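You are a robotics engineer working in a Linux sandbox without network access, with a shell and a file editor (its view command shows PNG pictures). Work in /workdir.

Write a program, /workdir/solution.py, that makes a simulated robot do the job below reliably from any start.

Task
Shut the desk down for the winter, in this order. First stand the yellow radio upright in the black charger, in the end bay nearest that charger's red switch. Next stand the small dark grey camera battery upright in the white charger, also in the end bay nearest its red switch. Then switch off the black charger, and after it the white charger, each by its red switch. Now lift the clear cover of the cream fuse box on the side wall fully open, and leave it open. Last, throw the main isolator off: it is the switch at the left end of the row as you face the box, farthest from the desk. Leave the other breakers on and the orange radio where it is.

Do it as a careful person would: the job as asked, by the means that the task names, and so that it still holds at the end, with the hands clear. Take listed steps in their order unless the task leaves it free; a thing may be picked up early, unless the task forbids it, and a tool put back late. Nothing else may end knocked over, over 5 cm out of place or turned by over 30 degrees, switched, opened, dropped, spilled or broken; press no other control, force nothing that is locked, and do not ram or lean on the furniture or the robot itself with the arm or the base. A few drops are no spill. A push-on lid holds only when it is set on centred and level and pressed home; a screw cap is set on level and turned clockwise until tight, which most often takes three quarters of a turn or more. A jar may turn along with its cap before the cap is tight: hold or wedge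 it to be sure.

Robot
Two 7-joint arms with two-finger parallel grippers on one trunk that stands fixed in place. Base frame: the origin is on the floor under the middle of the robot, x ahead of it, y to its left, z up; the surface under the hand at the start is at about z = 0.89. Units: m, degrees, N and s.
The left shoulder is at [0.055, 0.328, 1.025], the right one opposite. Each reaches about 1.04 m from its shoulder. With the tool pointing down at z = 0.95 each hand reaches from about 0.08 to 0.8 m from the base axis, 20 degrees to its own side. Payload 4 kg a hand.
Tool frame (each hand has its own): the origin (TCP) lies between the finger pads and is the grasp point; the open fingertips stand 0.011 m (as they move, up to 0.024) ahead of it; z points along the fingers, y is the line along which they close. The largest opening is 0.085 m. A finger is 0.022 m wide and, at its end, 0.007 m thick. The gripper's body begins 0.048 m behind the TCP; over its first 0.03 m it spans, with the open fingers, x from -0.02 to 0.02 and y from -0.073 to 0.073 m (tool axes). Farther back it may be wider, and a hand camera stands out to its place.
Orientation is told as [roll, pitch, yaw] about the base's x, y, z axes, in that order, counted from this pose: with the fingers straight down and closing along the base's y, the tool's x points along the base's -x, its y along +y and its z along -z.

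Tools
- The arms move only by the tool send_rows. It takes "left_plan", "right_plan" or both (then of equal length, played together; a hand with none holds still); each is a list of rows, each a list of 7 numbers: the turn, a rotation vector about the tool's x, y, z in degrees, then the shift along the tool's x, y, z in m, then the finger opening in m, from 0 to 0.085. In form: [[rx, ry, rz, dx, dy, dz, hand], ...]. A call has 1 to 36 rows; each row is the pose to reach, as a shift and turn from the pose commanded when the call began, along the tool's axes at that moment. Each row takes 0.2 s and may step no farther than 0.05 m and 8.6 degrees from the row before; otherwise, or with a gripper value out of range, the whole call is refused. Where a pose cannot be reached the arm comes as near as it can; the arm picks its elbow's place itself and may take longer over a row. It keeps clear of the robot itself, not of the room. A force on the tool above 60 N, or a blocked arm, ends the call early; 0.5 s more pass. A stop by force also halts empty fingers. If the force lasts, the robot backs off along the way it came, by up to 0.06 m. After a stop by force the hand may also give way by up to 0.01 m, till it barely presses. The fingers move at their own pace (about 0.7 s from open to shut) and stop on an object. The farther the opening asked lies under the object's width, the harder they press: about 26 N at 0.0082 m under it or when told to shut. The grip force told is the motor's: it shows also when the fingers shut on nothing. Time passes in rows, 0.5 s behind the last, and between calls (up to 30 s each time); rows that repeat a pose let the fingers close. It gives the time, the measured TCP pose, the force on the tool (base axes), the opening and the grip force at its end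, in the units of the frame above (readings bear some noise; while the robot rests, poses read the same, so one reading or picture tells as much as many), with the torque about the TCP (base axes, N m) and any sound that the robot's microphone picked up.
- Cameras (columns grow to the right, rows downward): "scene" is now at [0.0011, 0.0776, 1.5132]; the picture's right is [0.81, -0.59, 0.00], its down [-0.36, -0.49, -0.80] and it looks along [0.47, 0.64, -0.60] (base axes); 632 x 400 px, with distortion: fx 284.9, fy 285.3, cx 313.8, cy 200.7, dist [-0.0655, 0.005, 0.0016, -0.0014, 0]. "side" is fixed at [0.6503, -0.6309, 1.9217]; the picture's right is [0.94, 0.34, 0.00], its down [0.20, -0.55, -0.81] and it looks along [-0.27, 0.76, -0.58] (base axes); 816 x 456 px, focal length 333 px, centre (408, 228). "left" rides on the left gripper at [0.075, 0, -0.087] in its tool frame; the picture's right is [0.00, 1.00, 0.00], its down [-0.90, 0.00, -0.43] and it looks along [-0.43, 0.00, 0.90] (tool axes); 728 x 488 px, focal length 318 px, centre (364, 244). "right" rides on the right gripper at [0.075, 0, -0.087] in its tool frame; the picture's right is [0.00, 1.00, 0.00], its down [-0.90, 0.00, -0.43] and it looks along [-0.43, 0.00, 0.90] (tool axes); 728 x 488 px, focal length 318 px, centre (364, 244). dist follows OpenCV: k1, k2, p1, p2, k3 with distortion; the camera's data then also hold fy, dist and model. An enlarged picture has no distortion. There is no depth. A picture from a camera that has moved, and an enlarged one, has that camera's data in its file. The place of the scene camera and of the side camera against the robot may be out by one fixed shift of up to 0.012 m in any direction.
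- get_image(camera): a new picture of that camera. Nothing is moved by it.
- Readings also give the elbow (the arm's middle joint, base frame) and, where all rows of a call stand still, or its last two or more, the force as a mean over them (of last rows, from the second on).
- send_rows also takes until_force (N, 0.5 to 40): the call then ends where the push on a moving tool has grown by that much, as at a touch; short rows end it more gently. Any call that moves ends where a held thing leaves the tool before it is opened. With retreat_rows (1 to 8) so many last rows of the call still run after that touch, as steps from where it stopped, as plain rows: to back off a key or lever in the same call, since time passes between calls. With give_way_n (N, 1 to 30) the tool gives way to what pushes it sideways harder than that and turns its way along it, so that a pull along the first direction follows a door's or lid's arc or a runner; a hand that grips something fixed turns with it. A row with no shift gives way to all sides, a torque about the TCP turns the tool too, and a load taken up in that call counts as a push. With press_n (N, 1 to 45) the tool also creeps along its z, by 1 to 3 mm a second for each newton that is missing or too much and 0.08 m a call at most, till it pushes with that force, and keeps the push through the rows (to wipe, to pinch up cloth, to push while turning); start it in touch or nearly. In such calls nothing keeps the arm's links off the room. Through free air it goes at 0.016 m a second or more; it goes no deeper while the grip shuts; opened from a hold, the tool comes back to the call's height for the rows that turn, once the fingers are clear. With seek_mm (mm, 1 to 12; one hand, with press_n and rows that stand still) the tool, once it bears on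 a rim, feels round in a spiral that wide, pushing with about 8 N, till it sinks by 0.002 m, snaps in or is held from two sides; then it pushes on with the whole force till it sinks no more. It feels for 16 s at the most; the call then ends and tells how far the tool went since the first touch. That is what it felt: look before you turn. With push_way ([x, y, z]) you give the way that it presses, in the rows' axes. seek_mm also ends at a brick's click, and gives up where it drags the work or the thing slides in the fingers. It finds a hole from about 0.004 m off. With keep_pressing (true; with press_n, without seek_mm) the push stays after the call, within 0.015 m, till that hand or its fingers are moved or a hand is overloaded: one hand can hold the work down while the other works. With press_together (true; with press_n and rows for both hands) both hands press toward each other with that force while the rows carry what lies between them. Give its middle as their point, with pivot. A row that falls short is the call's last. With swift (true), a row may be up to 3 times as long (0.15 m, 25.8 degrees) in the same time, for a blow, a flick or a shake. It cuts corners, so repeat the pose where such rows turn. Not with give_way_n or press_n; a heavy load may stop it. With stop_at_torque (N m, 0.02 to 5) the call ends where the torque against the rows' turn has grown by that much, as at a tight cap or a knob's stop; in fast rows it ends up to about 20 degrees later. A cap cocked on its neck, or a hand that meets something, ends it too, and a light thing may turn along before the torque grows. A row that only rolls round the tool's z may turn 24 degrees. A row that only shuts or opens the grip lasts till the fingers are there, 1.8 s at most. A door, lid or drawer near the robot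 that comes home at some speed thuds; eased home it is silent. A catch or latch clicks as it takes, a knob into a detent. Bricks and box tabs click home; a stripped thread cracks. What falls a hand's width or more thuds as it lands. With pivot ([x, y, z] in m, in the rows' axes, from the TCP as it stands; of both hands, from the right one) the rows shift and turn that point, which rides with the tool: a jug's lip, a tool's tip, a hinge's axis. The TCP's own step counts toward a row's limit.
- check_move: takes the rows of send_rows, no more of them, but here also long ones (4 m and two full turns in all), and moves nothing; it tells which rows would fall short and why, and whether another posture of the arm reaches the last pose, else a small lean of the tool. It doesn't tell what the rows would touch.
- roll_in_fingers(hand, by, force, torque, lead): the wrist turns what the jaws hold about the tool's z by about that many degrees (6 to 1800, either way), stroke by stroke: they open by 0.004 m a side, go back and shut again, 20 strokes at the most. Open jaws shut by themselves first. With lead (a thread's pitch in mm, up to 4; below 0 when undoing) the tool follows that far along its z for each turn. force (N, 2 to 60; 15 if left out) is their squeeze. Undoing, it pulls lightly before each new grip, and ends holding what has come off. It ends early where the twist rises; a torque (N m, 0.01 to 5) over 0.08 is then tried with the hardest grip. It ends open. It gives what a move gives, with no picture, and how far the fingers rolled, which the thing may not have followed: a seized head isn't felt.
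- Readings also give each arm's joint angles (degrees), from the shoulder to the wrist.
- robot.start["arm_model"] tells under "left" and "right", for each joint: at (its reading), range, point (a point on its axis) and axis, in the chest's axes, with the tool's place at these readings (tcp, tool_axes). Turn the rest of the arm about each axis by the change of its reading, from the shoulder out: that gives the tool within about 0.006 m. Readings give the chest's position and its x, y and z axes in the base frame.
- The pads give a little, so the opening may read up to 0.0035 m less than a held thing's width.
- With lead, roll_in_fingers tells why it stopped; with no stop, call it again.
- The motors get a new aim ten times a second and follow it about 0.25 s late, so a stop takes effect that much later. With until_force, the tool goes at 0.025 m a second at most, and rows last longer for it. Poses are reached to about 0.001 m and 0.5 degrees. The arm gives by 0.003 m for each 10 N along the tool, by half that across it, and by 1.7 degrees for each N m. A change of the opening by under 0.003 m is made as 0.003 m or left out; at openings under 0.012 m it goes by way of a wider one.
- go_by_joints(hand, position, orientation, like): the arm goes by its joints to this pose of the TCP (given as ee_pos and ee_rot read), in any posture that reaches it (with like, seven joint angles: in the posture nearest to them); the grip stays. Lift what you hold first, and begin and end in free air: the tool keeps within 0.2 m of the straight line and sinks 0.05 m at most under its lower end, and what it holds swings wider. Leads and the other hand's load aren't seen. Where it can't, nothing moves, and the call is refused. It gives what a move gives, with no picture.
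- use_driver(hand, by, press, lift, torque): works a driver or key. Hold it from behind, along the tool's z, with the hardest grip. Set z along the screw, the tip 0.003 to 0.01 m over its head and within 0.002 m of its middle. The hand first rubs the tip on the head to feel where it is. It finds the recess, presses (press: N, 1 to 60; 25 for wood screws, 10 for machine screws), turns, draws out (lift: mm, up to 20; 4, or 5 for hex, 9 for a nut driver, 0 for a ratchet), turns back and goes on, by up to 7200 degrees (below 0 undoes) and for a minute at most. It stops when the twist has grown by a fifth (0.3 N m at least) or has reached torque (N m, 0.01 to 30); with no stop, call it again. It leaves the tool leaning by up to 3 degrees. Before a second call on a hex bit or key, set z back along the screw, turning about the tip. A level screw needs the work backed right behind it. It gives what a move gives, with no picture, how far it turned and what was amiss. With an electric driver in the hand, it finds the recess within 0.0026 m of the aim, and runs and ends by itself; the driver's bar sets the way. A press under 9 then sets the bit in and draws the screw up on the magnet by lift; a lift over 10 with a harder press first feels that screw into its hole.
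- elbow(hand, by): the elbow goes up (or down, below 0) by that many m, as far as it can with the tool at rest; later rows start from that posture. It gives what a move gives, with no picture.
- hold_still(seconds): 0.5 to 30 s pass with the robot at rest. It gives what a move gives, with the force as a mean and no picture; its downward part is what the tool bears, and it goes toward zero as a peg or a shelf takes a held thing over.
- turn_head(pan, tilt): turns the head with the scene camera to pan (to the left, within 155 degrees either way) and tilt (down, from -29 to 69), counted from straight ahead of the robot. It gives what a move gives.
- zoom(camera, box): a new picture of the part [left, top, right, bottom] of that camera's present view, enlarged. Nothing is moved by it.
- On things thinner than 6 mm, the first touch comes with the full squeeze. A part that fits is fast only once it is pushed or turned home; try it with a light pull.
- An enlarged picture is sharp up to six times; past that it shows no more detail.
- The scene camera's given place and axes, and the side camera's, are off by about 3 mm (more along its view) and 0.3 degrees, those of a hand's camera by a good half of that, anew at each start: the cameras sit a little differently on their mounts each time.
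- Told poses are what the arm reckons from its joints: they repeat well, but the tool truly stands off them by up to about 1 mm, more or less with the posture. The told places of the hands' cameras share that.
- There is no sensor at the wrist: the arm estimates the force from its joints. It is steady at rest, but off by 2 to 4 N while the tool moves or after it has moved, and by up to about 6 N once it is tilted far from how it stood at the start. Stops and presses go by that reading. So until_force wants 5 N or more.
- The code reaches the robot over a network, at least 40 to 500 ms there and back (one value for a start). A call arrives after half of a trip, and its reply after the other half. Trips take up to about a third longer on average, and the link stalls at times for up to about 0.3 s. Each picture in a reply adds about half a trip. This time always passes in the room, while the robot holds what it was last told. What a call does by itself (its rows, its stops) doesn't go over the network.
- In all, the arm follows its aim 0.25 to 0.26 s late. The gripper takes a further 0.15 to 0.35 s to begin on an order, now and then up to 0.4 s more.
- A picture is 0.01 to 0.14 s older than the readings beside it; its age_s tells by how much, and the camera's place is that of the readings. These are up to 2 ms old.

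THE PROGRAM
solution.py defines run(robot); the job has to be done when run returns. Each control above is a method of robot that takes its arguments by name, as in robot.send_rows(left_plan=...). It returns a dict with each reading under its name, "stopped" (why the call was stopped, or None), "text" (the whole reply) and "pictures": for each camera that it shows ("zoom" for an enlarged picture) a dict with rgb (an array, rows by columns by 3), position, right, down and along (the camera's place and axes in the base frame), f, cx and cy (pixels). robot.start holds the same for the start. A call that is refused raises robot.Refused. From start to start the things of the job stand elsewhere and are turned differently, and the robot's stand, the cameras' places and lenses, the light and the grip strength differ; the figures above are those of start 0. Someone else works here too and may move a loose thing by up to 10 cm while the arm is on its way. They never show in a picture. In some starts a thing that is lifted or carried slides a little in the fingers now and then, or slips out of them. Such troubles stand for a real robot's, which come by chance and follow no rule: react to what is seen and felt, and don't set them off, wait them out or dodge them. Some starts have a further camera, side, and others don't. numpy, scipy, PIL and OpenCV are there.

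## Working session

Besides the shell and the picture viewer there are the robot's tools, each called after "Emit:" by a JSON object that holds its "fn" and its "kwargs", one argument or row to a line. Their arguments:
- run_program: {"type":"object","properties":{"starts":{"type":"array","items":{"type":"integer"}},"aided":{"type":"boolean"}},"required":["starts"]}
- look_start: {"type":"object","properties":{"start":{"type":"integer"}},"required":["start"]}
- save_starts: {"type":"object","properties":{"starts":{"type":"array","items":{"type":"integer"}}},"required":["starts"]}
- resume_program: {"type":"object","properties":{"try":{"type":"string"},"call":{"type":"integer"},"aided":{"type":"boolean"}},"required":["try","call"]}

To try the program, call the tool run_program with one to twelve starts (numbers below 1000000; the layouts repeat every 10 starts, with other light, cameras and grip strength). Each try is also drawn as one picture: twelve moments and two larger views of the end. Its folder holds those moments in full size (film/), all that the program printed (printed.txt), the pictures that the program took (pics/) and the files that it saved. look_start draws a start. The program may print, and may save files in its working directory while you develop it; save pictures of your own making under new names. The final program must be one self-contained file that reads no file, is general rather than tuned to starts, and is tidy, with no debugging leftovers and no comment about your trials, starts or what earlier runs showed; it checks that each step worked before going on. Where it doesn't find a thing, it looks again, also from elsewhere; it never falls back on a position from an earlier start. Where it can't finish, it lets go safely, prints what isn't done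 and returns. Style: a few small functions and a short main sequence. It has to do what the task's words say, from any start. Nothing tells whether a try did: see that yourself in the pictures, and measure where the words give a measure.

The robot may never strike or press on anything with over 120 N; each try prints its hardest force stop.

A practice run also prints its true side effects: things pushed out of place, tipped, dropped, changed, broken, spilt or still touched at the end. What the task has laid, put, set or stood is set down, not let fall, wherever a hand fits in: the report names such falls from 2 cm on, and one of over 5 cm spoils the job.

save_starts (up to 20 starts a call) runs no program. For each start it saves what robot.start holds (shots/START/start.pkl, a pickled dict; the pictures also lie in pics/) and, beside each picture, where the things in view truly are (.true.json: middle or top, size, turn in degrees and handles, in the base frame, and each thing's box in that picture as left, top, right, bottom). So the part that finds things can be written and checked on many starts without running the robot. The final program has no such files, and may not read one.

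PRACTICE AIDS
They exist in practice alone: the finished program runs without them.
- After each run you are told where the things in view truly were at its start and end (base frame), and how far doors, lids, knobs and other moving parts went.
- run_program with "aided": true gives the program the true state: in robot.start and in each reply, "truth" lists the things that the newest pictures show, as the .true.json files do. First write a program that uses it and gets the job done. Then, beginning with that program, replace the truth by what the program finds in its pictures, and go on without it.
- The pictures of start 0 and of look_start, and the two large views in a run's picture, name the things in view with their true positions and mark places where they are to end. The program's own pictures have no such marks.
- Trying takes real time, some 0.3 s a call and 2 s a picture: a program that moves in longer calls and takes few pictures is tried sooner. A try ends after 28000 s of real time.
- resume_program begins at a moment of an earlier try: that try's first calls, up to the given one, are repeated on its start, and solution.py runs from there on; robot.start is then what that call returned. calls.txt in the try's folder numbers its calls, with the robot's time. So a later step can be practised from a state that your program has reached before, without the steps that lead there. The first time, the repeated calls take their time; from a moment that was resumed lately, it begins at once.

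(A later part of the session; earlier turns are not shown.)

Emit:
{"fn": "run_program", "kwargs": {
  "starts": [540,541,542,543,544,545,546,547,548,549],
  "aided": false
}}

```text
start 540: the program ran to its end; ended at 344 s after 109 calls; force stops 0; side effects: none; picture: runs/036_start540/film.png
truly, at the start (base frame, m): beach radio middle [0.435, 0.308, 0.982], turned -131.0 degrees; radio charger slot four top [0.698, 0.443, 0.915], turned -90.0 degrees; camera battery middle [0.278, 0.19, 0.911], turned 109.0 degrees; camera battery charger slot four top [0.698, 0.077, 0.915], turned -90.0 degrees; radio charger switch middle [0.639, 0.42, 0.922], turned to 50.0 degrees (shut 0.0, open 50.0); camera battery charger switch middle [0.639, 0.066, 0.922], turned to 50.0 degrees (shut 0.0, open 50.0); fuse box cover middle [0.1, 0.825, 1.407], turned to -0.0 degrees (shut 0.0, open 100.0); fuse box main breaker middle [-0.016, 0.841, 1.431], turned to 28.0 degrees (shut -28.0, open 28.0); rubber stamp middle [0.388, -0.25, 0.929], turned -90.0 degrees; small pot for sun cream middle [0.488, -0.38, 0.923], turned 61.0 degrees; beach radio middle [0.478, 0.52, 0.982], turned -95.0 degrees; lantern crank middle [0.628, -0.194, 1.061], turned to 0.0 degrees (shut 0.0, open 360.0); brass token middle [0.412, -0.52, 0.895], turned -91.0 degrees; brass token middle [0.449, -0.52, 0.895], turned -88.0 degrees; brass token middle [0.485, -0.52, 0.895], turned -94.0 degrees; brass token middle [0.413, -0.556, 0.895], turned -89.0 degrees
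truly, at the end (base frame, m): beach radio middle [0.692, 0.441, 1.007], turned -91.0 degrees; radio charger slot four top [0.691, 0.441, 0.915], turned -91.0 degrees; camera battery middle [0.69, 0.076, 0.936], turned 89.0 degrees; camera battery charger slot four top [0.69, 0.075, 0.915], turned -92.0 degrees; radio charger switch middle [0.622, 0.42, 0.922], turned to -0.0 degrees (shut 0.0, open 50.0); camera battery charger switch middle [0.621, 0.066, 0.922], turned to -0.0 degrees (shut 0.0, open 50.0); fuse box cover middle [0.1, 0.805, 1.521], turned to 100.0 degrees (shut 0.0, open 100.0); fuse box main breaker middle [-0.016, 0.841, 1.414], turned to -28.0 degrees (shut -28.0, open 28.0); fuse box lights breaker middle [0.01, 0.846, 1.429], turned to 28.0 degrees (shut -28.0, open 28.0); fuse box sockets breaker middle [0.028, 0.846, 1.429], turned to 28.0 degrees (shut -28.0, open 28.0); fuse box oven breaker middle [0.19, 0.846, 1.429], turned to 28.0 degrees (shut -28.0, open 28.0); brass token middle [0.413, -0.592, 0.895], turned -88.0 degrees; coin middle [0.412, -0.64, 0.895], turned -90.0 degrees; brass token middle [0.413, -0.556, 0.895], turned -89.0 degrees; coin middle [0.412, -0.678, 0.895], turned -90.0 degrees; brass token middle [0.412, -0.52, 0.895], turned -91.0 degrees
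truly, parts that move: radio charger switch turns from 0 (shut) to 50 (open) degrees: 50 at the start, -0 to 50 on the way, -0 at the end; camera battery charger switch turns from 0 (shut) to 50 (open) degrees: 50 at the start, -0 to 50 on the way, -0 at the end; fuse box cover turns from 0 (shut) to 100 (open) degrees: -0 at the start, -0 to 100 on the way, 100 at the end; fuse box main breaker turns from -28 (shut) to 28 (open) degrees: 28 at the start, -28 to 28 on the way, -28 at the end; lantern crank turns from 0 (shut) to 360 (open) degrees: 0 at the start, 0 to 0 on the way, 0 at the end; fuse box sockets breaker turns from -28 (shut) to 28 (open) degrees: 28 at the start, 28 to 28 on the way, 28 at the end; fuse box lights breaker turns from -28 (shut) to 28 (open) degrees: 28 at the start, 28 to 28 on the way, 28 at the end; first aid cabinet door turns from 0 (shut) to 105 (open) degrees: 0 at the start, 0 to 0 on the way, 0 at the end
Done: find the chargers.
Done: stand the yellow radio in the black charger.
Done: stand the battery in the white charger.
Done: switch off the black charger.
Done: switch off the white charger.
Done: open the fuse box.
Done: throw the main isolator off.

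start 541: the program ran to its end; ended at 337 s after 111 calls; force stops 0; side effects: none; picture: runs/036_start541/film.png
truly, at the start (base frame, m): beach radio middle [0.677, -0.077, 0.982], turned -16.0 degrees; radio charger slot four top [0.948, -0.393, 0.915], turned -135.0 degrees; camera battery middle [0.635, -0.236, 0.911], turned -87.0 degrees; camera battery charger slot four top [0.689, -0.651, 0.915], turned -135.0 degrees; radio charger switch middle [0.89, -0.367, 0.922], turned to 50.0 degrees (shut 0.0, open 50.0); camera battery charger switch middle [0.64, -0.617, 0.922], turned to 50.0 degrees (shut 0.0, open 50.0); fuse box cover middle [0.796, 0.301, 1.407], turned to -0.0 degrees (shut 0.0, open 100.0); fuse box main breaker middle [0.725, 0.394, 1.431], turned to 28.0 degrees (shut -28.0, open 28.0); lesson card middle [0.366, -0.479, 0.89], turned -131.0 degrees; rubber stamp middle [0.239, -0.663, 0.929], turned -135.0 degrees
truly, at the end (base frame, m): beach radio middle [0.937, -0.386, 1.007], turned -137.0 degrees; radio charger slot four top [0.939, -0.387, 0.915], turned -137.0 degrees; camera battery middle [0.683, -0.646, 0.936], turned -137.0 degrees; camera battery charger slot four top [0.684, -0.648, 0.915], turned -136.0 degrees; camera battery charger switch middle [0.629, -0.606, 0.922], turned to -0.0 degrees (shut 0.0, open 50.0); fuse box cover middle [0.781, 0.286, 1.521], turned to 100.0 degrees (shut 0.0, open 100.0); fuse box main breaker middle [0.725, 0.394, 1.414], turned to -28.0 degrees (shut -28.0, open 28.0); fuse box lights breaker middle [0.746, 0.379, 1.429], turned to 28.0 degrees (shut -28.0, open 28.0); fuse box sockets breaker middle [0.759, 0.366, 1.429], turned to 28.0 degrees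 (shut -28.0, open 28.0); fuse box oven breaker middle [0.874, 0.251, 1.429], turned to 28.0 degrees (shut -28.0, open 28.0); rubber stamp middle [0.239, -0.663, 0.929], turned -135.0 degrees; small pot for sun cream middle [0.218, -0.826, 0.923], turned 16.0 degrees; lantern crank middle [0.448, -0.793, 1.061], turned to 0.0 degrees (shut 0.0, open 360.0); lesson card middle [0.366, -0.479, 0.89], turned -131.0 degrees; brass token middle [0.065, -0.871, 0.895], turned -136.0 degrees; lantern switch middle [0.395, -0.727, 0.911], turned to -0.0 degrees (shut 0.0, open 50.0)
truly, parts that move: radio charger switch turns from 0 (shut) to 50 (open) degrees: 50 at the start, -0 to 50 on the way, -0 at the end; camera battery charger switch turns from 0 (shut) to 50 (open) degrees: 50 at the start, -0 to 50 on the way, -0 at the end; fuse box cover turns from 0 (shut) to 100 (open) degrees: -0 at the start, -0 to 100 on the way, 100 at the end; fuse box main breaker turns from -28 (shut) to 28 (open) degrees: 28 at the start, -28 to 28 on the way, -28 at the end; lantern switch turns from 0 (shut) to 50 (open) degrees: -0 at the start, -0 to -0 on the way, -0 at the end; bands drawer of the desk slides from 0 (shut) to 420 (open) mm: 0 at the start, 0 to 0 on the way, 0 at the end; keys drawer of the desk slides from 0 (shut) to 420 (open) mm: 0 at the start, 0 to 0 on the way, 0 at the end; first aid cabinet door turns from 0 (shut) to 105 (open) degrees: 0 at the start, 0 to 0 on the way, 0 at the end
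Done: find the chargers.
Done: stand the yellow radio in the black charger.
Done: stand the battery in the white charger.
Done: switch off the black charger.
Done: switch off the white charger.
Done: open the fuse box.
Done: throw the main isolator off.

start 542: the program ran to its end; ended at 358 s after 116 calls; force stops 0; side effects: none; picture: runs/036_start542/film.png
truly, at the start (base frame, m): beach radio middle [0.567, 0.442, 0.982], turned 97.0 degrees; radio charger slot four top [0.798, 0.543, 0.915], turned -90.0 degrees; camera battery middle [0.619, 0.168, 0.911], turned -167.0 degrees; camera battery charger slot four top [0.798, 0.177, 0.915], turned -90.0 degrees; camera battery charger switch middle [0.739, 0.166, 0.922], turned to 50.0 degrees (shut 0.0, open 50.0); fuse box cover middle [0.2, 0.925, 1.407], turned to -0.0 degrees (shut 0.0, open 100.0); fuse box main breaker middle [0.084, 0.941, 1.431], turned to 28.0 degrees (shut -28.0, open 28.0); brass token middle [0.512, -0.42, 0.895], turned -91.0 degrees; brass token middle [0.513, -0.456, 0.895], turned -89.0 degrees; rubber stamp middle [0.488, -0.15, 0.929], turned -90.0 degrees; brass token middle [0.549, -0.42, 0.895], turned -88.0 degrees; small pot for sun cream middle [0.588, -0.28, 0.923], turned 61.0 degrees; brass token middle [0.513, -0.492, 0.895], turned -88.0 degrees; brass token middle [0.549, -0.456, 0.895], turned -87.0 degrees; brass token middle [0.585, -0.42, 0.895], turned -94.0 degrees; coin tray middle [0.548, -0.5, 0.896], turned -90.0 degrees
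truly, at the end (base frame, m): beach radio middle [0.795, 0.542, 1.007], turned 89.0 degrees; radio charger slot four top [0.794, 0.542, 0.915], turned -91.0 degrees; camera battery middle [0.792, 0.176, 0.936], turned -91.0 degrees; camera battery charger slot four top [0.792, 0.175, 0.915], turned -91.0 degrees; camera battery charger switch middle [0.724, 0.166, 0.922], turned to -0.0 degrees (shut 0.0, open 50.0); fuse box cover middle [0.2, 0.905, 1.521], turned to 100.0 degrees (shut 0.0, open 100.0); fuse box main breaker middle [0.084, 0.941, 1.414], turned to -28.0 degrees (shut -28.0, open 28.0); fuse box lights breaker middle [0.11, 0.946, 1.429], turned to 28.0 degrees (shut -28.0, open 28.0); fuse box sockets breaker middle [0.128, 0.946, 1.429], turned to 28.0 degrees (shut -28.0, open 28.0); fuse box oven breaker middle [0.29, 0.946, 1.429], turned to 28.0 degrees (shut -28.0, open 28.0)
truly, parts that move: camera battery charger switch turns from 0 (shut) to 50 (open) degrees: 50 at the start, -0 to 50 on the way, -0 at the end; fuse box cover turns from 0 (shut) to 100 (open) degrees: -0 at the start, -0 to 100 on the way, 100 at the end; fuse box main breaker turns from -28 (shut) to 28 (open) degrees: 28 at the start, -28 to 28 on the way, -28 at the end; radio charger switch turns from 0 (shut) to 50 (open) degrees: 50 at the start, -0 to 50 on the way, -0 at the end; first aid cabinet door turns from 0 (shut) to 105 (open) degrees: 0 at the start, 0 to 0 on the way, 0 at the end; keys drawer of the desk slides from 0 (shut) to 420 (open) mm: 0 at the start, 0 to 0 on the way, 0 at the end; lantern crank turns from 0 (shut) to 360 (open) degrees: 0 at the start, 0 to 0 on the way, 0 at the end; lantern switch turns from 0 (shut) to 50 (open) degrees: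 -0 at the start, -0 to -0 on the way, -0 at the end
Done: find the chargers.
Done: stand the yellow radio in the black charger.
Done: stand the battery in the white charger.
Done: switch off the black charger.
Done: switch off the white charger.
Done: open the fuse box.
Done: throw the main isolator off.

start 543: the program ran to its end; ended at 315 s after 124 calls; force stops 0; side effects: none; picture: runs/036_start543/film.png
truly, at the start (base frame, m): beach radio middle [0.614, -0.432, 0.982], turned -87.0 degrees; radio charger slot four top [0.877, -0.464, 0.915], turned -135.0 degrees; camera battery middle [0.471, -0.389, 0.911], turned -53.0 degrees; camera battery charger slot four top [0.619, -0.722, 0.915], turned -135.0 degrees; radio charger switch middle [0.819, -0.437, 0.922], turned to 50.0 degrees (shut 0.0, open 50.0); camera battery charger switch middle [0.569, -0.688, 0.922], turned to 50.0 degrees (shut 0.0, open 50.0); fuse box cover middle [0.725, 0.23, 1.407], turned to -0.0 degrees (shut 0.0, open 100.0); fuse box main breaker middle [0.654, 0.323, 1.431], turned to 28.0 degrees (shut -28.0, open 28.0); lesson card middle [0.296, -0.55, 0.89], turned -131.0 degrees; fuse box lights breaker middle [0.676, 0.308, 1.429], turned to 28.0 degrees (shut -28.0, open 28.0); fuse box sockets breaker middle [0.688, 0.295, 1.429], turned to 28.0 degrees (shut -28.0, open 28.0); beach radio middle [0.776, -0.253, 0.982], turned -140.0 degrees
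truly, at the end (base frame, m): beach radio middle [0.876, -0.462, 1.007], turned -135.0 degrees; radio charger slot four top [0.875, -0.462, 0.915], turned -135.0 degrees; camera battery middle [0.615, -0.72, 0.936], turned -136.0 degrees; camera battery charger slot four top [0.615, -0.72, 0.915], turned -136.0 degrees; radio charger switch middle [0.811, -0.429, 0.922], turned to -0.0 degrees (shut 0.0, open 50.0); camera battery charger switch middle [0.56, -0.678, 0.922], turned to -0.0 degrees (shut 0.0, open 50.0); fuse box cover middle [0.71, 0.215, 1.521], turned to 100.0 degrees (shut 0.0, open 100.0); fuse box main breaker middle [0.654, 0.323, 1.414], turned to -28.0 degrees (shut -28.0, open 28.0); fuse box lights breaker middle [0.676, 0.308, 1.429], turned to 28.0 degrees (shut -28.0, open 28.0); fuse box sockets breaker middle [0.688, 0.295, 1.429], turned to 28.0 degrees (shut -28.0, open 28.0); fuse box oven breaker middle [0.803, 0.181, 1.429], turned to 28.0 degrees (shut -28.0, open 28.0); rubber stamp middle [0.168, -0.734, 0.929], turned -135.0 degrees; lesson card middle [0.296, -0.55, 0.89], turned -131.0 degrees; lantern crank middle [0.378, -0.864, 1.061], turned to 0.0 degrees (shut 0.0, open 360.0); lantern switch middle [0.324, -0.798, 0.911], turned to -0.0 degrees (shut 0.0, open 50.0); small pot for sun cream middle [0.147, -0.897, 0.923], turned 16.0 degrees
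truly, parts that move: radio charger switch turns from 0 (shut) to 50 (open) degrees: 50 at the start, -0 to 50 on the way, -0 at the end; camera battery charger switch turns from 0 (shut) to 50 (open) degrees: 50 at the start, -0 to 50 on the way, -0 at the end; fuse box cover turns from 0 (shut) to 100 (open) degrees: -0 at the start, -0 to 100 on the way, 100 at the end; fuse box main breaker turns from -28 (shut) to 28 (open) degrees: 28 at the start, -28 to 28 on the way, -28 at the end; fuse box lights breaker turns from -28 (shut) to 28 (open) degrees: 28 at the start, 28 to 28 on the way, 28 at the end; fuse box sockets breaker turns from -28 (shut) to 28 (open) degrees: 28 at the start, 28 to 28 on the way, 28 at the end; lantern switch turns from 0 (shut) to 50 (open) degrees: -0 at the start, -0 to -0 on the way, -0 at the end; lantern crank turns from 0 (shut) to 360 (open) degrees: 0 at the start, 0 to 0 on the way, 0 at the end
Done: find the chargers.
Done: stand the yellow radio in the black charger.
Done: stand the battery in the white charger.
Done: switch off the black charger.
Done: switch off the white charger.
Done: open the fuse box.
Done: throw the main isolator off.

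start 544: the program ran to its end; ended at 384 s after 139 calls; force stops 0; side effects: none; picture: runs/036_start544/film.png
truly, at the start (base frame, m): beach radio middle [0.467, 0.261, 0.982], turned -116.0 degrees; radio charger slot four top [0.698, 0.443, 0.915], turned -90.0 degrees; camera battery middle [0.517, 0.3, 0.911], turned -92.0 degrees; camera battery charger slot four top [0.698, 0.077, 0.915], turned -90.0 degrees; radio charger switch middle [0.639, 0.42, 0.922], turned to 50.0 degrees (shut 0.0, open 50.0); camera battery charger switch middle [0.639, 0.066, 0.922], turned to 50.0 degrees (shut 0.0, open 50.0); fuse box cover middle [0.1, 0.825, 1.407], turned to -0.0 degrees (shut 0.0, open 100.0); fuse box main breaker middle [-0.016, 0.841, 1.431], turned to 28.0 degrees (shut -28.0, open 28.0); rubber stamp middle [0.388, -0.25, 0.929], turned -90.0 degrees; small pot for sun cream middle [0.488, -0.38, 0.923], turned 61.0 degrees; beach radio middle [0.478, 0.52, 0.982], turned -95.0 degrees; lantern crank middle [0.628, -0.194, 1.061], turned to 0.0 degrees (shut 0.0, open 360.0); brass token middle [0.412, -0.52, 0.895], turned -91.0 degrees; brass token middle [0.449, -0.52, 0.895], turned -88.0 degrees; brass token middle [0.485, -0.52, 0.895], turned -94.0 degrees; brass token middle [0.413, -0.556, 0.895], turned -89.0 degrees
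truly, at the end (base frame, m): beach radio middle [0.697, 0.443, 1.007], turned -89.0 degrees; radio charger slot four top [0.698, 0.442, 0.915], turned -90.0 degrees; camera battery middle [0.696, 0.077, 0.936], turned -90.0 degrees; camera battery charger slot four top [0.696, 0.077, 0.915], turned -90.0 degrees; radio charger switch middle [0.629, 0.42, 0.922], turned to -0.0 degrees (shut 0.0, open 50.0); camera battery charger switch middle [0.628, 0.066, 0.922], turned to -0.0 degrees (shut 0.0, open 50.0); fuse box cover middle [0.1, 0.805, 1.521], turned to 100.0 degrees (shut 0.0, open 100.0); fuse box main breaker middle [-0.016, 0.841, 1.414], turned to -28.0 degrees (shut -28.0, open 28.0); fuse box lights breaker middle [0.01, 0.846, 1.429], turned to 28.0 degrees (shut -28.0, open 28.0); fuse box sockets breaker middle [0.028, 0.846, 1.429], turned to 28.0 degrees (shut -28.0, open 28.0); fuse box oven breaker middle [0.19, 0.846, 1.429], turned to 28.0 degrees (shut -28.0, open 28.0); brass token middle [0.413, -0.592, 0.895], turned -88.0 degrees; coin middle [0.412, -0.64, 0.895], turned -90.0 degrees; brass token middle [0.413, -0.556, 0.895], turned -89.0 degrees; coin middle [0.412, -0.678, 0.895], turned -90.0 degrees; brass token middle [0.412, -0.52, 0.895], turned -91.0 degrees
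truly, parts that move: radio charger switch turns from 0 (shut) to 50 (open) degrees: 50 at the start, -0 to 50 on the way, -0 at the end; camera battery charger switch turns from 0 (shut) to 50 (open) degrees: 50 at the start, -0 to 50 on the way, -0 at the end; fuse box cover turns from 0 (shut) to 100 (open) degrees: -0 at the start, -0 to 100 on the way, 100 at the end; fuse box main breaker turns from -28 (shut) to 28 (open) degrees: 28 at the start, -28 to 28 on the way, -28 at the end; lantern crank turns from 0 (shut) to 360 (open) degrees: 0 at the start, 0 to 0 on the way, 0 at the end; fuse box oven breaker turns from -28 (shut) to 28 (open) degrees: 28 at the start, 28 to 28 on the way, 28 at the end; fuse box sockets breaker turns from -28 (shut) to 28 (open) degrees: 28 at the start, 28 to 28 on the way, 28 at the end; fuse box lights breaker turns from -28 (shut) to 28 (open) degrees: 28 at the start, 28 to 28 on the way, 28 at the end
Done: find the chargers.
Done: stand the yellow radio in the black charger.
Done: stand the battery in the white charger.
Done: switch off the black charger.
Done: switch off the white charger.
Done: open the fuse box.
Done: throw the main isolator off.

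start 545: the program ran to its end; ended at 363 s after 115 calls; force stops 0; side effects: none; picture: runs/036_start545/film.png
truly, at the start (base frame, m): beach radio middle [0.489, 0.436, 0.982], turned 157.0 degrees; radio charger slot four top [0.798, 0.543, 0.915], turned -90.0 degrees; camera battery middle [0.536, 0.33, 0.911], turned -166.0 degrees; camera battery charger slot four top [0.798, 0.177, 0.915], turned -90.0 degrees; radio charger switch middle [0.739, 0.52, 0.922], turned to 50.0 degrees (shut 0.0, open 50.0); camera battery charger switch middle [0.739, 0.166, 0.922], turned to 50.0 degrees (shut 0.0, open 50.0); fuse box cover middle [0.2, 0.925, 1.407], turned to -0.0 degrees (shut 0.0, open 100.0); fuse box main breaker middle [0.084, 0.941, 1.431], turned to 28.0 degrees (shut -28.0, open 28.0); brass token middle [0.512, -0.42, 0.895], turned -91.0 degrees; brass token middle [0.513, -0.456, 0.895], turned -89.0 degrees; rubber stamp middle [0.488, -0.15, 0.929], turned -90.0 degrees; brass token middle [0.549, -0.42, 0.895], turned -88.0 degrees; small pot for sun cream middle [0.588, -0.28, 0.923], turned 61.0 degrees; brass token middle [0.513, -0.492, 0.895], turned -88.0 degrees; brass token middle [0.549, -0.456, 0.895], turned -87.0 degrees; brass token middle [0.585, -0.42, 0.895], turned -94.0 degrees
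truly, at the end (base frame, m): beach radio middle [0.797, 0.542, 1.007], turned 90.0 degrees; radio charger slot four top [0.795, 0.542, 0.915], turned -91.0 degrees; camera battery middle [0.791, 0.176, 0.936], turned 89.0 degrees; camera battery charger slot four top [0.792, 0.176, 0.915], turned -91.0 degrees; radio charger switch middle [0.726, 0.52, 0.922], turned to -0.0 degrees (shut 0.0, open 50.0); camera battery charger switch middle [0.724, 0.166, 0.922], turned to -0.0 degrees (shut 0.0, open 50.0); fuse box cover middle [0.2, 0.905, 1.521], turned to 100.0 degrees (shut 0.0, open 100.0); fuse box main breaker middle [0.084, 0.941, 1.414], turned to -28.0 degrees (shut -28.0, open 28.0); fuse box lights breaker middle [0.11, 0.946, 1.429], turned to 28.0 degrees (shut -28.0, open 28.0); fuse box sockets breaker middle [0.128, 0.946, 1.429], turned to 28.0 degrees (shut -28.0, open 28.0); fuse box oven breaker middle [0.29, 0.946, 1.429], turned to 28.0 degrees (shut -28.0, open 28.0)
truly, parts that move: radio charger switch turns from 0 (shut) to 50 (open) degrees: 50 at the start, -0 to 50 on the way, -0 at the end; camera battery charger switch turns from 0 (shut) to 50 (open) degrees: 50 at the start, -0 to 50 on the way, -0 at the end; fuse box cover turns from 0 (shut) to 100 (open) degrees: -0 at the start, -0 to 100 on the way, 100 at the end; fuse box main breaker turns from -28 (shut) to 28 (open) degrees: 28 at the start, -28 to 28 on the way, -28 at the end; first aid cabinet door turns from 0 (shut) to 105 (open) degrees: 0 at the start, 0 to 0 on the way, 0 at the end; keys drawer of the desk slides from 0 (shut) to 420 (open) mm: 0 at the start, 0 to 0 on the way, 0 at the end; lantern switch turns from 0 (shut) to 50 (open) degrees: -0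 at the start, -0 to -0 on the way, -0 at the end; lantern crank turns from 0 (shut) to 360 (open) degrees: 0 at the start, 0 to 0 on the way, 0 at the end
Done: find the chargers.
Done: stand the yellow radio in the black charger.
Done: stand the battery in the white charger.
Done: switch off the black charger.
Done: switch off the white charger.
Done: open the fuse box.
Done: throw the main isolator off.

start 546: the program ran to its end; ended at 312 s after 114 calls; force stops 0; side effects: none; picture: runs/036_start546/film.png
truly, at the start (base frame, m): beach radio middle [0.486, -0.301, 0.982], turned -159.0 degrees; radio charger slot four top [0.877, -0.464, 0.915], turned -135.0 degrees; camera battery middle [0.621, -0.279, 0.911], turned 80.0 degrees; camera battery charger slot four top [0.619, -0.722, 0.915], turned -135.0 degrees; radio charger switch middle [0.819, -0.437, 0.922], turned to 50.0 degrees (shut 0.0, open 50.0); camera battery charger switch middle [0.569, -0.688, 0.922], turned to 50.0 degrees (shut 0.0, open 50.0); fuse box cover middle [0.725, 0.23, 1.407], turned to -0.0 degrees (shut 0.0, open 100.0); fuse box main breaker middle [0.654, 0.323, 1.431], turned to 28.0 degrees (shut -28.0, open 28.0); lesson card middle [0.296, -0.55, 0.89], turned -131.0 degrees; fuse box lights breaker middle [0.676, 0.308, 1.429], turned to 28.0 degrees (shut -28.0, open 28.0); fuse box sockets breaker middle [0.688, 0.295, 1.429], turned to 28.0 degrees (shut -28.0, open 28.0); beach radio middle [0.776, -0.253, 0.982], turned -140.0 degrees
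truly, at the end (base frame, m): beach radio middle [0.877, -0.463, 1.007], turned -134.0 degrees; radio charger slot four top [0.877, -0.463, 0.915], turned -135.0 degrees; camera battery middle [0.619, -0.721, 0.936], turned 46.0 degrees; camera battery charger slot four top [0.618, -0.722, 0.915], turned -135.0 degrees; radio charger switch middle [0.812, -0.431, 0.922], turned to -0.0 degrees (shut 0.0, open 50.0); camera battery charger switch middle [0.562, -0.681, 0.922], turned to 0.2 degrees (shut 0.0, open 50.0); fuse box cover middle [0.71, 0.215, 1.521], turned to 100.0 degrees (shut 0.0, open 100.0); fuse box main breaker middle [0.654, 0.323, 1.414], turned to -28.0 degrees (shut -28.0, open 28.0); fuse box lights breaker middle [0.676, 0.308, 1.429], turned to 28.0 degrees (shut -28.0, open 28.0); fuse box sockets breaker middle [0.688, 0.295, 1.429], turned to 28.0 degrees (shut -28.0, open 28.0); fuse box oven breaker middle [0.803, 0.181, 1.429], turned to 28.0 degrees (shut -28.0, open 28.0); rubber stamp middle [0.168, -0.734, 0.929], turned -135.0 degrees; lesson card middle [0.296, -0.55, 0.89], turned -131.0 degrees; small pot for sun cream middle [0.147, -0.897, 0.923], turned 16.0 degrees
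truly, parts that move: radio charger switch turns from 0 (shut) to 50 (open) degrees: 50 at the start, -0 to 50 on the way, -0 at the end; camera battery charger switch turns from 0 (shut) to 50 (open) degrees: 50 at the start, 0.2 to 50 on the way, 0.2 at the end; fuse box cover turns from 0 (shut) to 100 (open) degrees: -0 at the start, -0 to 100 on the way, 100 at the end; fuse box main breaker turns from -28 (shut) to 28 (open) degrees: 28 at the start, -28 to 28 on the way, -28 at the end; fuse box lights breaker turns from -28 (shut) to 28 (open) degrees: 28 at the start, 28 to 28 on the way, 28 at the end; fuse box sockets breaker turns from -28 (shut) to 28 (open) degrees: 28 at the start, 28 to 28 on the way, 28 at the end; lantern crank turns from 0 (shut) to 360 (open) degrees: 0 at the start, 0 to 0 on the way, 0 at the end; lantern switch turns from 0 (shut) to 50 (open) degrees: -0 at the start, -0 to -0 on the way, -0 at the end
Done: find the chargers.
Done: stand the yellow radio in the black charger.
Done: stand the battery in the white charger.
Done: switch off the black charger.
Done: switch off the white charger.
Done: open the fuse box.
Done: throw the main isolator off.

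start 547: the program ran to its end; ended at 300 s after 114 calls; force stops 0; side effects: none; picture: runs/036_start547/film.png
truly, at the start (base frame, m): beach radio middle [0.54, -0.271, 0.982], turned 83.0 degrees; radio charger slot four top [0.877, -0.464, 0.915], turned -135.0 degrees; camera battery middle [0.479, -0.433, 0.911], turned -62.0 degrees; camera battery charger slot four top [0.619, -0.722, 0.915], turned -135.0 degrees; radio charger switch middle [0.819, -0.437, 0.922], turned to 50.0 degrees (shut 0.0, open 50.0); camera battery charger switch middle [0.569, -0.688, 0.922], turned to 50.0 degrees (shut 0.0, open 50.0); fuse box cover middle [0.725, 0.23, 1.407], turned to -0.0 degrees (shut 0.0, open 100.0); fuse box main breaker middle [0.654, 0.323, 1.431], turned to 28.0 degrees (shut -28.0, open 28.0); lesson card middle [0.296, -0.55, 0.89], turned -131.0 degrees; fuse box lights breaker middle [0.676, 0.308, 1.429], turned to 28.0 degrees (shut -28.0, open 28.0); fuse box sockets breaker middle [0.688, 0.295, 1.429], turned to 28.0 degrees (shut -28.0, open 28.0); beach radio middle [0.776, -0.253, 0.982], turned -140.0 degrees
truly, at the end (base frame, m): beach radio middle [0.875, -0.462, 1.007], turned 44.0 degrees; radio charger slot four top [0.875, -0.462, 0.915], turned -135.0 degrees; camera battery middle [0.614, -0.718, 0.936], turned 39.0 degrees; camera battery charger slot four top [0.613, -0.719, 0.915], turned -136.0 degrees; camera battery charger switch middle [0.558, -0.676, 0.922], turned to -0.0 degrees (shut 0.0, open 50.0); fuse box cover middle [0.71, 0.215, 1.521], turned to 100.0 degrees (shut 0.0, open 100.0); fuse box main breaker middle [0.654, 0.323, 1.414], turned to -28.0 degrees (shut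 -28.0, open 28.0); fuse box lights breaker middle [0.676, 0.308, 1.429], turned to 28.0 degrees (shut -28.0, open 28.0); fuse box sockets breaker middle [0.688, 0.295, 1.429], turned to 28.0 degrees (shut -28.0, open 28.0); fuse box oven breaker middle [0.803, 0.181, 1.429], turned to 28.0 degrees (shut -28.0, open 28.0); rubber stamp middle [0.168, -0.734, 0.929], turned -135.0 degrees; lesson card middle [0.296, -0.55, 0.89], turned -131.0 degrees; lantern crank middle [0.378, -0.864, 1.061], turned to 0.0 degrees (shut 0.0, open 360.0); lantern switch middle [0.324, -0.798, 0.911], turned to -0.0 degrees (shut 0.0, open 50.0); small pot for sun cream middle [0.147, -0.897, 0.923], turned 16.0 degrees; wind-up lantern middle [0.409, -0.833, 0.962], turned -135.0 degrees
truly, parts that move: radio charger switch turns from 0 (shut) to 50 (open) degrees: 50 at the start, -0 to 50 on the way, -0 at the end; camera battery charger switch turns from 0 (shut) to 50 (open) degrees: 50 at the start, -0 to 50 on the way, -0 at the end; fuse box cover turns from 0 (shut) to 100 (open) degrees: -0 at the start, -0 to 100 on the way, 100 at the end; fuse box main breaker turns from -28 (shut) to 28 (open) degrees: 28 at the start, -28 to 28 on the way, -28 at the end; fuse box lights breaker turns from -28 (shut) to 28 (open) degrees: 28 at the start, 28 to 28 on the way, 28 at the end; fuse box sockets breaker turns from -28 (shut) to 28 (open) degrees: 28 at the start, 28 to 28 on the way, 28 at the end; lantern switch turns from 0 (shut) to 50 (open) degrees: -0 at the start, -0 to -0 on the way, -0 at the end; lantern crank turns from 0 (shut) to 360 (open) degrees: 0 at the start, 0 to 0 on the way, 0 at the end
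Done: find the chargers.
Done: stand the yellow radio in the black charger.
Done: stand the battery in the white charger.
Done: switch off the black charger.
Done: switch off the white charger.
Done: open the fuse box.
Done: throw the main isolator off.

start 548: the program ran to its end; ended at 272 s after 113 calls; force stops 0; side effects: none; picture: runs/036_start548/film.png
truly, at the start (base frame, m): beach radio middle [0.405, 0.372, 0.982], turned 161.0 degrees; radio charger slot four top [0.698, 0.543, 0.915], turned -90.0 degrees; camera battery middle [0.564, 0.22, 0.911], turned -159.0 degrees; camera battery charger slot four top [0.698, 0.177, 0.915], turned -90.0 degrees; camera battery charger switch middle [0.639, 0.166, 0.922], turned to 50.0 degrees (shut 0.0, open 50.0); fuse box cover middle [0.1, 0.925, 1.407], turned to -0.0 degrees (shut 0.0, open 100.0); fuse box main breaker middle [-0.016, 0.941, 1.431], turned to 28.0 degrees (shut -28.0, open 28.0); small pot for sun cream middle [0.488, -0.28, 0.923], turned 61.0 degrees; brass token middle [0.412, -0.42, 0.895], turned -91.0 degrees; brass token middle [0.449, -0.42, 0.895], turned -88.0 degrees; brass token middle [0.413, -0.456, 0.895], turned -89.0 degrees; brass token middle [0.485, -0.42, 0.895], turned -94.0 degrees; brass token middle [0.449, -0.456, 0.895], turned -87.0 degrees; rubber stamp middle [0.388, -0.15, 0.929], turned -90.0 degrees; brass token middle [0.413, -0.492, 0.895], turned -88.0 degrees; brass token middle [0.484, -0.457, 0.895], turned -89.0 degrees
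truly, at the end (base frame, m): beach radio middle [0.695, 0.541, 1.007], turned 89.0 degrees; radio charger slot four top [0.694, 0.542, 0.915], turned -91.0 degrees; camera battery middle [0.693, 0.176, 0.936], turned -91.0 degrees; camera battery charger slot four top [0.693, 0.175, 0.915], turned -91.0 degrees; radio charger switch middle [0.625, 0.52, 0.922], turned to -0.0 degrees (shut 0.0, open 50.0); camera battery charger switch middle [0.624, 0.166, 0.922], turned to -0.0 degrees (shut 0.0, open 50.0); fuse box cover middle [0.1, 0.905, 1.521], turned to 100.0 degrees (shut 0.0, open 100.0); fuse box main breaker middle [-0.016, 0.941, 1.414], turned to -28.0 degrees (shut -28.0, open 28.0); fuse box lights breaker middle [0.01, 0.946, 1.429], turned to 28.0 degrees (shut -28.0, open 28.0); fuse box sockets breaker middle [0.028, 0.946, 1.429], turned to 28.0 degrees (shut -28.0, open 28.0); fuse box oven breaker middle [0.19, 0.946, 1.429], turned to 28.0 degrees (shut -28.0, open 28.0); coin middle [0.412, -0.578, 0.895], turned -90.0 degrees; coin middle [0.412, -0.54, 0.895], turned -90.0 degrees; desk bell plunger middle [0.448, -0.73, 0.945], slid to -0.0 (shut 0.0, open 0.003); brass token middle [0.413, -0.492, 0.895], turned -88.0 degrees; brass token middle [0.413, -0.456, 0.895], turned -89.0 degrees
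truly, parts that move: camera battery charger switch turns from 0 (shut) to 50 (open) degrees: 50 at the start, -0 to 50 on the way, -0 at the end; fuse box cover turns from 0 (shut) to 100 (open) degrees: -0 at the start, -0 to 100 on the way, 100 at the end; fuse box main breaker turns from -28 (shut) to 28 (open) degrees: 28 at the start, -28 to 28 on the way, -28 at the end; radio charger switch turns from 0 (shut) to 50 (open) degrees: 50 at the start, -0 to 50 on the way, -0 at the end; desk bell plunger slides from 0 (shut) to 3 (open) mm: -0 at the start, -0 to -0 on the way, -0 at the end; first aid cabinet door turns from 0 (shut) to 105 (open) degrees: 0 at the start, 0 to 0 on the way, 0 at the end; bands drawer of the desk slides from 0 (shut) to 420 (open) mm: 0 at the start, 0 to 0 on the way, 0 at the end; keys drawer of the desk slides from 0 (shut) to 420 (open) mm: 0 at the start, 0 to 0 on the way, 0 at the end
Done: find the chargers.
Done: stand the yellow radio in the black charger.
Done: stand the battery in the white charger.
Done: switch off the black charger.
Done: switch off the white charger.
Done: open the fuse box.
Done: throw the main isolator off.

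start 549: the program ran to its end; ended at 287 s after 121 calls; force stops 0; side effects: none; picture: runs/036_start549/film.png
truly, at the start (base frame, m): beach radio middle [0.622, -0.229, 0.982], turned 44.0 degrees; radio charger slot four top [0.877, -0.464, 0.915], turned -135.0 degrees; camera battery middle [0.414, -0.57, 0.911], turned 130.0 degrees; camera battery charger slot four top [0.619, -0.722, 0.915], turned -135.0 degrees; radio charger switch middle [0.819, -0.437, 0.922], turned to 50.0 degrees (shut 0.0, open 50.0); camera battery charger switch middle [0.569, -0.688, 0.922], turned to 50.0 degrees (shut 0.0, open 50.0); fuse box cover middle [0.725, 0.23, 1.407], turned to -0.0 degrees (shut 0.0, open 100.0); fuse box main breaker middle [0.654, 0.323, 1.431], turned to 28.0 degrees (shut -28.0, open 28.0); lesson card middle [0.296, -0.55, 0.89], turned -131.0 degrees; fuse box lights breaker middle [0.676, 0.308, 1.429], turned to 28.0 degrees (shut -28.0, open 28.0); fuse box sockets breaker middle [0.688, 0.295, 1.429], turned to 28.0 degrees (shut -28.0, open 28.0); beach radio middle [0.776, -0.253, 0.982], turned -140.0 degrees
truly, at the end (base frame, m): beach radio middle [0.872, -0.459, 1.007], turned 44.0 degrees; radio charger slot four top [0.871, -0.459, 0.915], turned -136.0 degrees; camera battery middle [0.609, -0.715, 0.936], turned -137.0 degrees; camera battery charger slot four top [0.61, -0.717, 0.915], turned -137.0 degrees; radio charger switch middle [0.807, -0.425, 0.922], turned to -0.0 degrees (shut 0.0, open 50.0); camera battery charger switch middle [0.556, -0.674, 0.922], turned to -0.0 degrees (shut 0.0, open 50.0); fuse box cover middle [0.71, 0.215, 1.521], turned to 100.0 degrees (shut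 0.0, open 100.0); fuse box main breaker middle [0.654, 0.323, 1.414], turned to -28.0 degrees (shut -28.0, open 28.0); fuse box lights breaker middle [0.676, 0.308, 1.429], turned to 28.0 degrees (shut -28.0, open 28.0); fuse box sockets breaker middle [0.688, 0.295, 1.429], turned to 28.0 degrees (shut -28.0, open 28.0); fuse box oven breaker middle [0.803, 0.181, 1.429], turned to 28.0 degrees (shut -28.0, open 28.0); rubber stamp middle [0.168, -0.734, 0.929], turned -135.0 degrees; lesson card middle [0.296, -0.55, 0.89], turned -131.0 degrees; lantern crank middle [0.378, -0.864, 1.061], turned to 0.0 degrees (shut 0.0, open 360.0); lantern switch middle [0.324, -0.798, 0.911], turned to -0.0 degrees (shut 0.0, open 50.0); small pot for sun cream middle [0.147, -0.897, 0.923], turned 16.0 degrees
truly, parts that move: radio charger switch turns from 0 (shut) to 50 (open) degrees: 50 at the start, -0 to 50 on the way, -0 at the end; camera battery charger switch turns from 0 (shut) to 50 (open) degrees: 50 at the start, -0 to 50 on the way, -0 at the end; fuse box cover turns from 0 (shut) to 100 (open) degrees: -0 at the start, -0 to 100 on the way, 100 at the end; fuse box main breaker turns from -28 (shut) to 28 (open) degrees: 28 at the start, -28 to 28 on the way, -28 at the end; fuse box lights breaker turns from -28 (shut) to 28 (open) degrees: 28 at the start, 28 to 28 on the way, 28 at the end; fuse box sockets breaker turns from -28 (shut) to 28 (open) degrees: 28 at the start, 28 to 28 on the way, 28 at the end; lantern crank turns from 0 (shut) to 360 (open) degrees: 0 at the start, 0 to 0 on the way, 0 at the end; lantern switch turns from 0 (shut) to 50 (open) degrees: -0 at the start, -0 to -0 on the way, -0 at the end
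Done: find the chargers.
Done: stand the yellow radio in the black charger.
Done: stand the battery in the white charger.
Done: switch off the black charger.
Done: switch off the white charger.
Done: open the fuse box.
Done: throw the main isolator off.
```

```bash
cd /workdir; cmp solution.py /tmp/solution_final.py && echo same_as_final; for d in runs/034* runs/036*; do [ -f $d/solution.py ] && cmp solution.py $d/solution.py && echo "same $d"; done | head; wc -l solution.py; python3 -m py_compile solution.py && echo compiles; ls runs | tail -30
```

```text
same_as_final
same runs/034_start310
same runs/034_start311
same runs/034_start312
same runs/034_start313
same runs/034_start314
same runs/034_start315
same runs/034_start316
same runs/034_start317
same runs/034_start318
same runs/034_start319
1188 solution.py
compiles
030_start204
030_start205
030_start206
030_start207
030_start208
030_start209
031_start208
032_start208
033_start208
034_start310
034_start311
034_start312
034_start313
034_start314
034_start315
034_start316
034_start317
034_start318
034_start319
035_start316
036_start540
036_start541
036_start542
036_start543
036_start544
036_start545
036_start546
036_start547
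036_start548
036_start549
```

```bash
cd /workdir; for d in runs/036*; do cmp solution.py $d/solution.py && echo "same $d"; done; for d in runs/034* runs/036*; do echo "== $d: $(tail -n 2 $d/printed.txt | tr '\n' '|' | cut -c1-220)"; done
```

```text
same runs/036_start540
same runs/036_start541
same runs/036_start542
same runs/036_start543
same runs/036_start544
same runs/036_start545
same runs/036_start546
same runs/036_start547
same runs/036_start548
same runs/036_start549
== runs/034_start310: Done: open the fuse box.|Done: throw the main isolator off.|
== runs/034_start311: Done: open the fuse box.|Done: throw the main isolator off.|
== runs/034_start312: Done: open the fuse box.|Done: throw the main isolator off.|
== runs/034_start313: Done: open the fuse box.|Done: throw the main isolator off.|
== runs/034_start314: Done: open the fuse box.|Done: throw the main isolator off.|
== runs/034_start315: Done: open the fuse box.|Done: throw the main isolator off.|
== runs/034_start316: Done: open the fuse box.|Done: throw the main isolator off.|
== runs/034_start317: Done: open the fuse box.|Done: throw the main isolator off.|
== runs/034_start318: Done: open the fuse box.|Done: throw the main isolator off.|
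== runs/034_start319: Done: open the fuse box.|Done: throw the main isolator off.|
== runs/036_start540: Done: open the fuse box.|Done: throw the main isolator off.|
== runs/036_start541: Done: open the fuse box.|Done: throw the main isolator off.|
== runs/036_start542: Done: open the fuse box.|Done: throw the main isolator off.|
== runs/036_start543: Done: open the fuse box.|Done: throw the main isolator off.|
== runs/036_start544: Done: open the fuse box.|Done: throw the main isolator off.|
== runs/036_start545: Done: open the fuse box.|Done: throw the main isolator off.|
== runs/036_start546: Done: open the fuse box.|Done: throw the main isolator off.|
== runs/036_start547: Done: open the fuse box.|Done: throw the main isolator off.|
== runs/036_start548: Done: open the fuse box.|Done: throw the main isolator off.|
== runs/036_start549: Done: open the fuse box.|Done: throw the main isolator off.|
```

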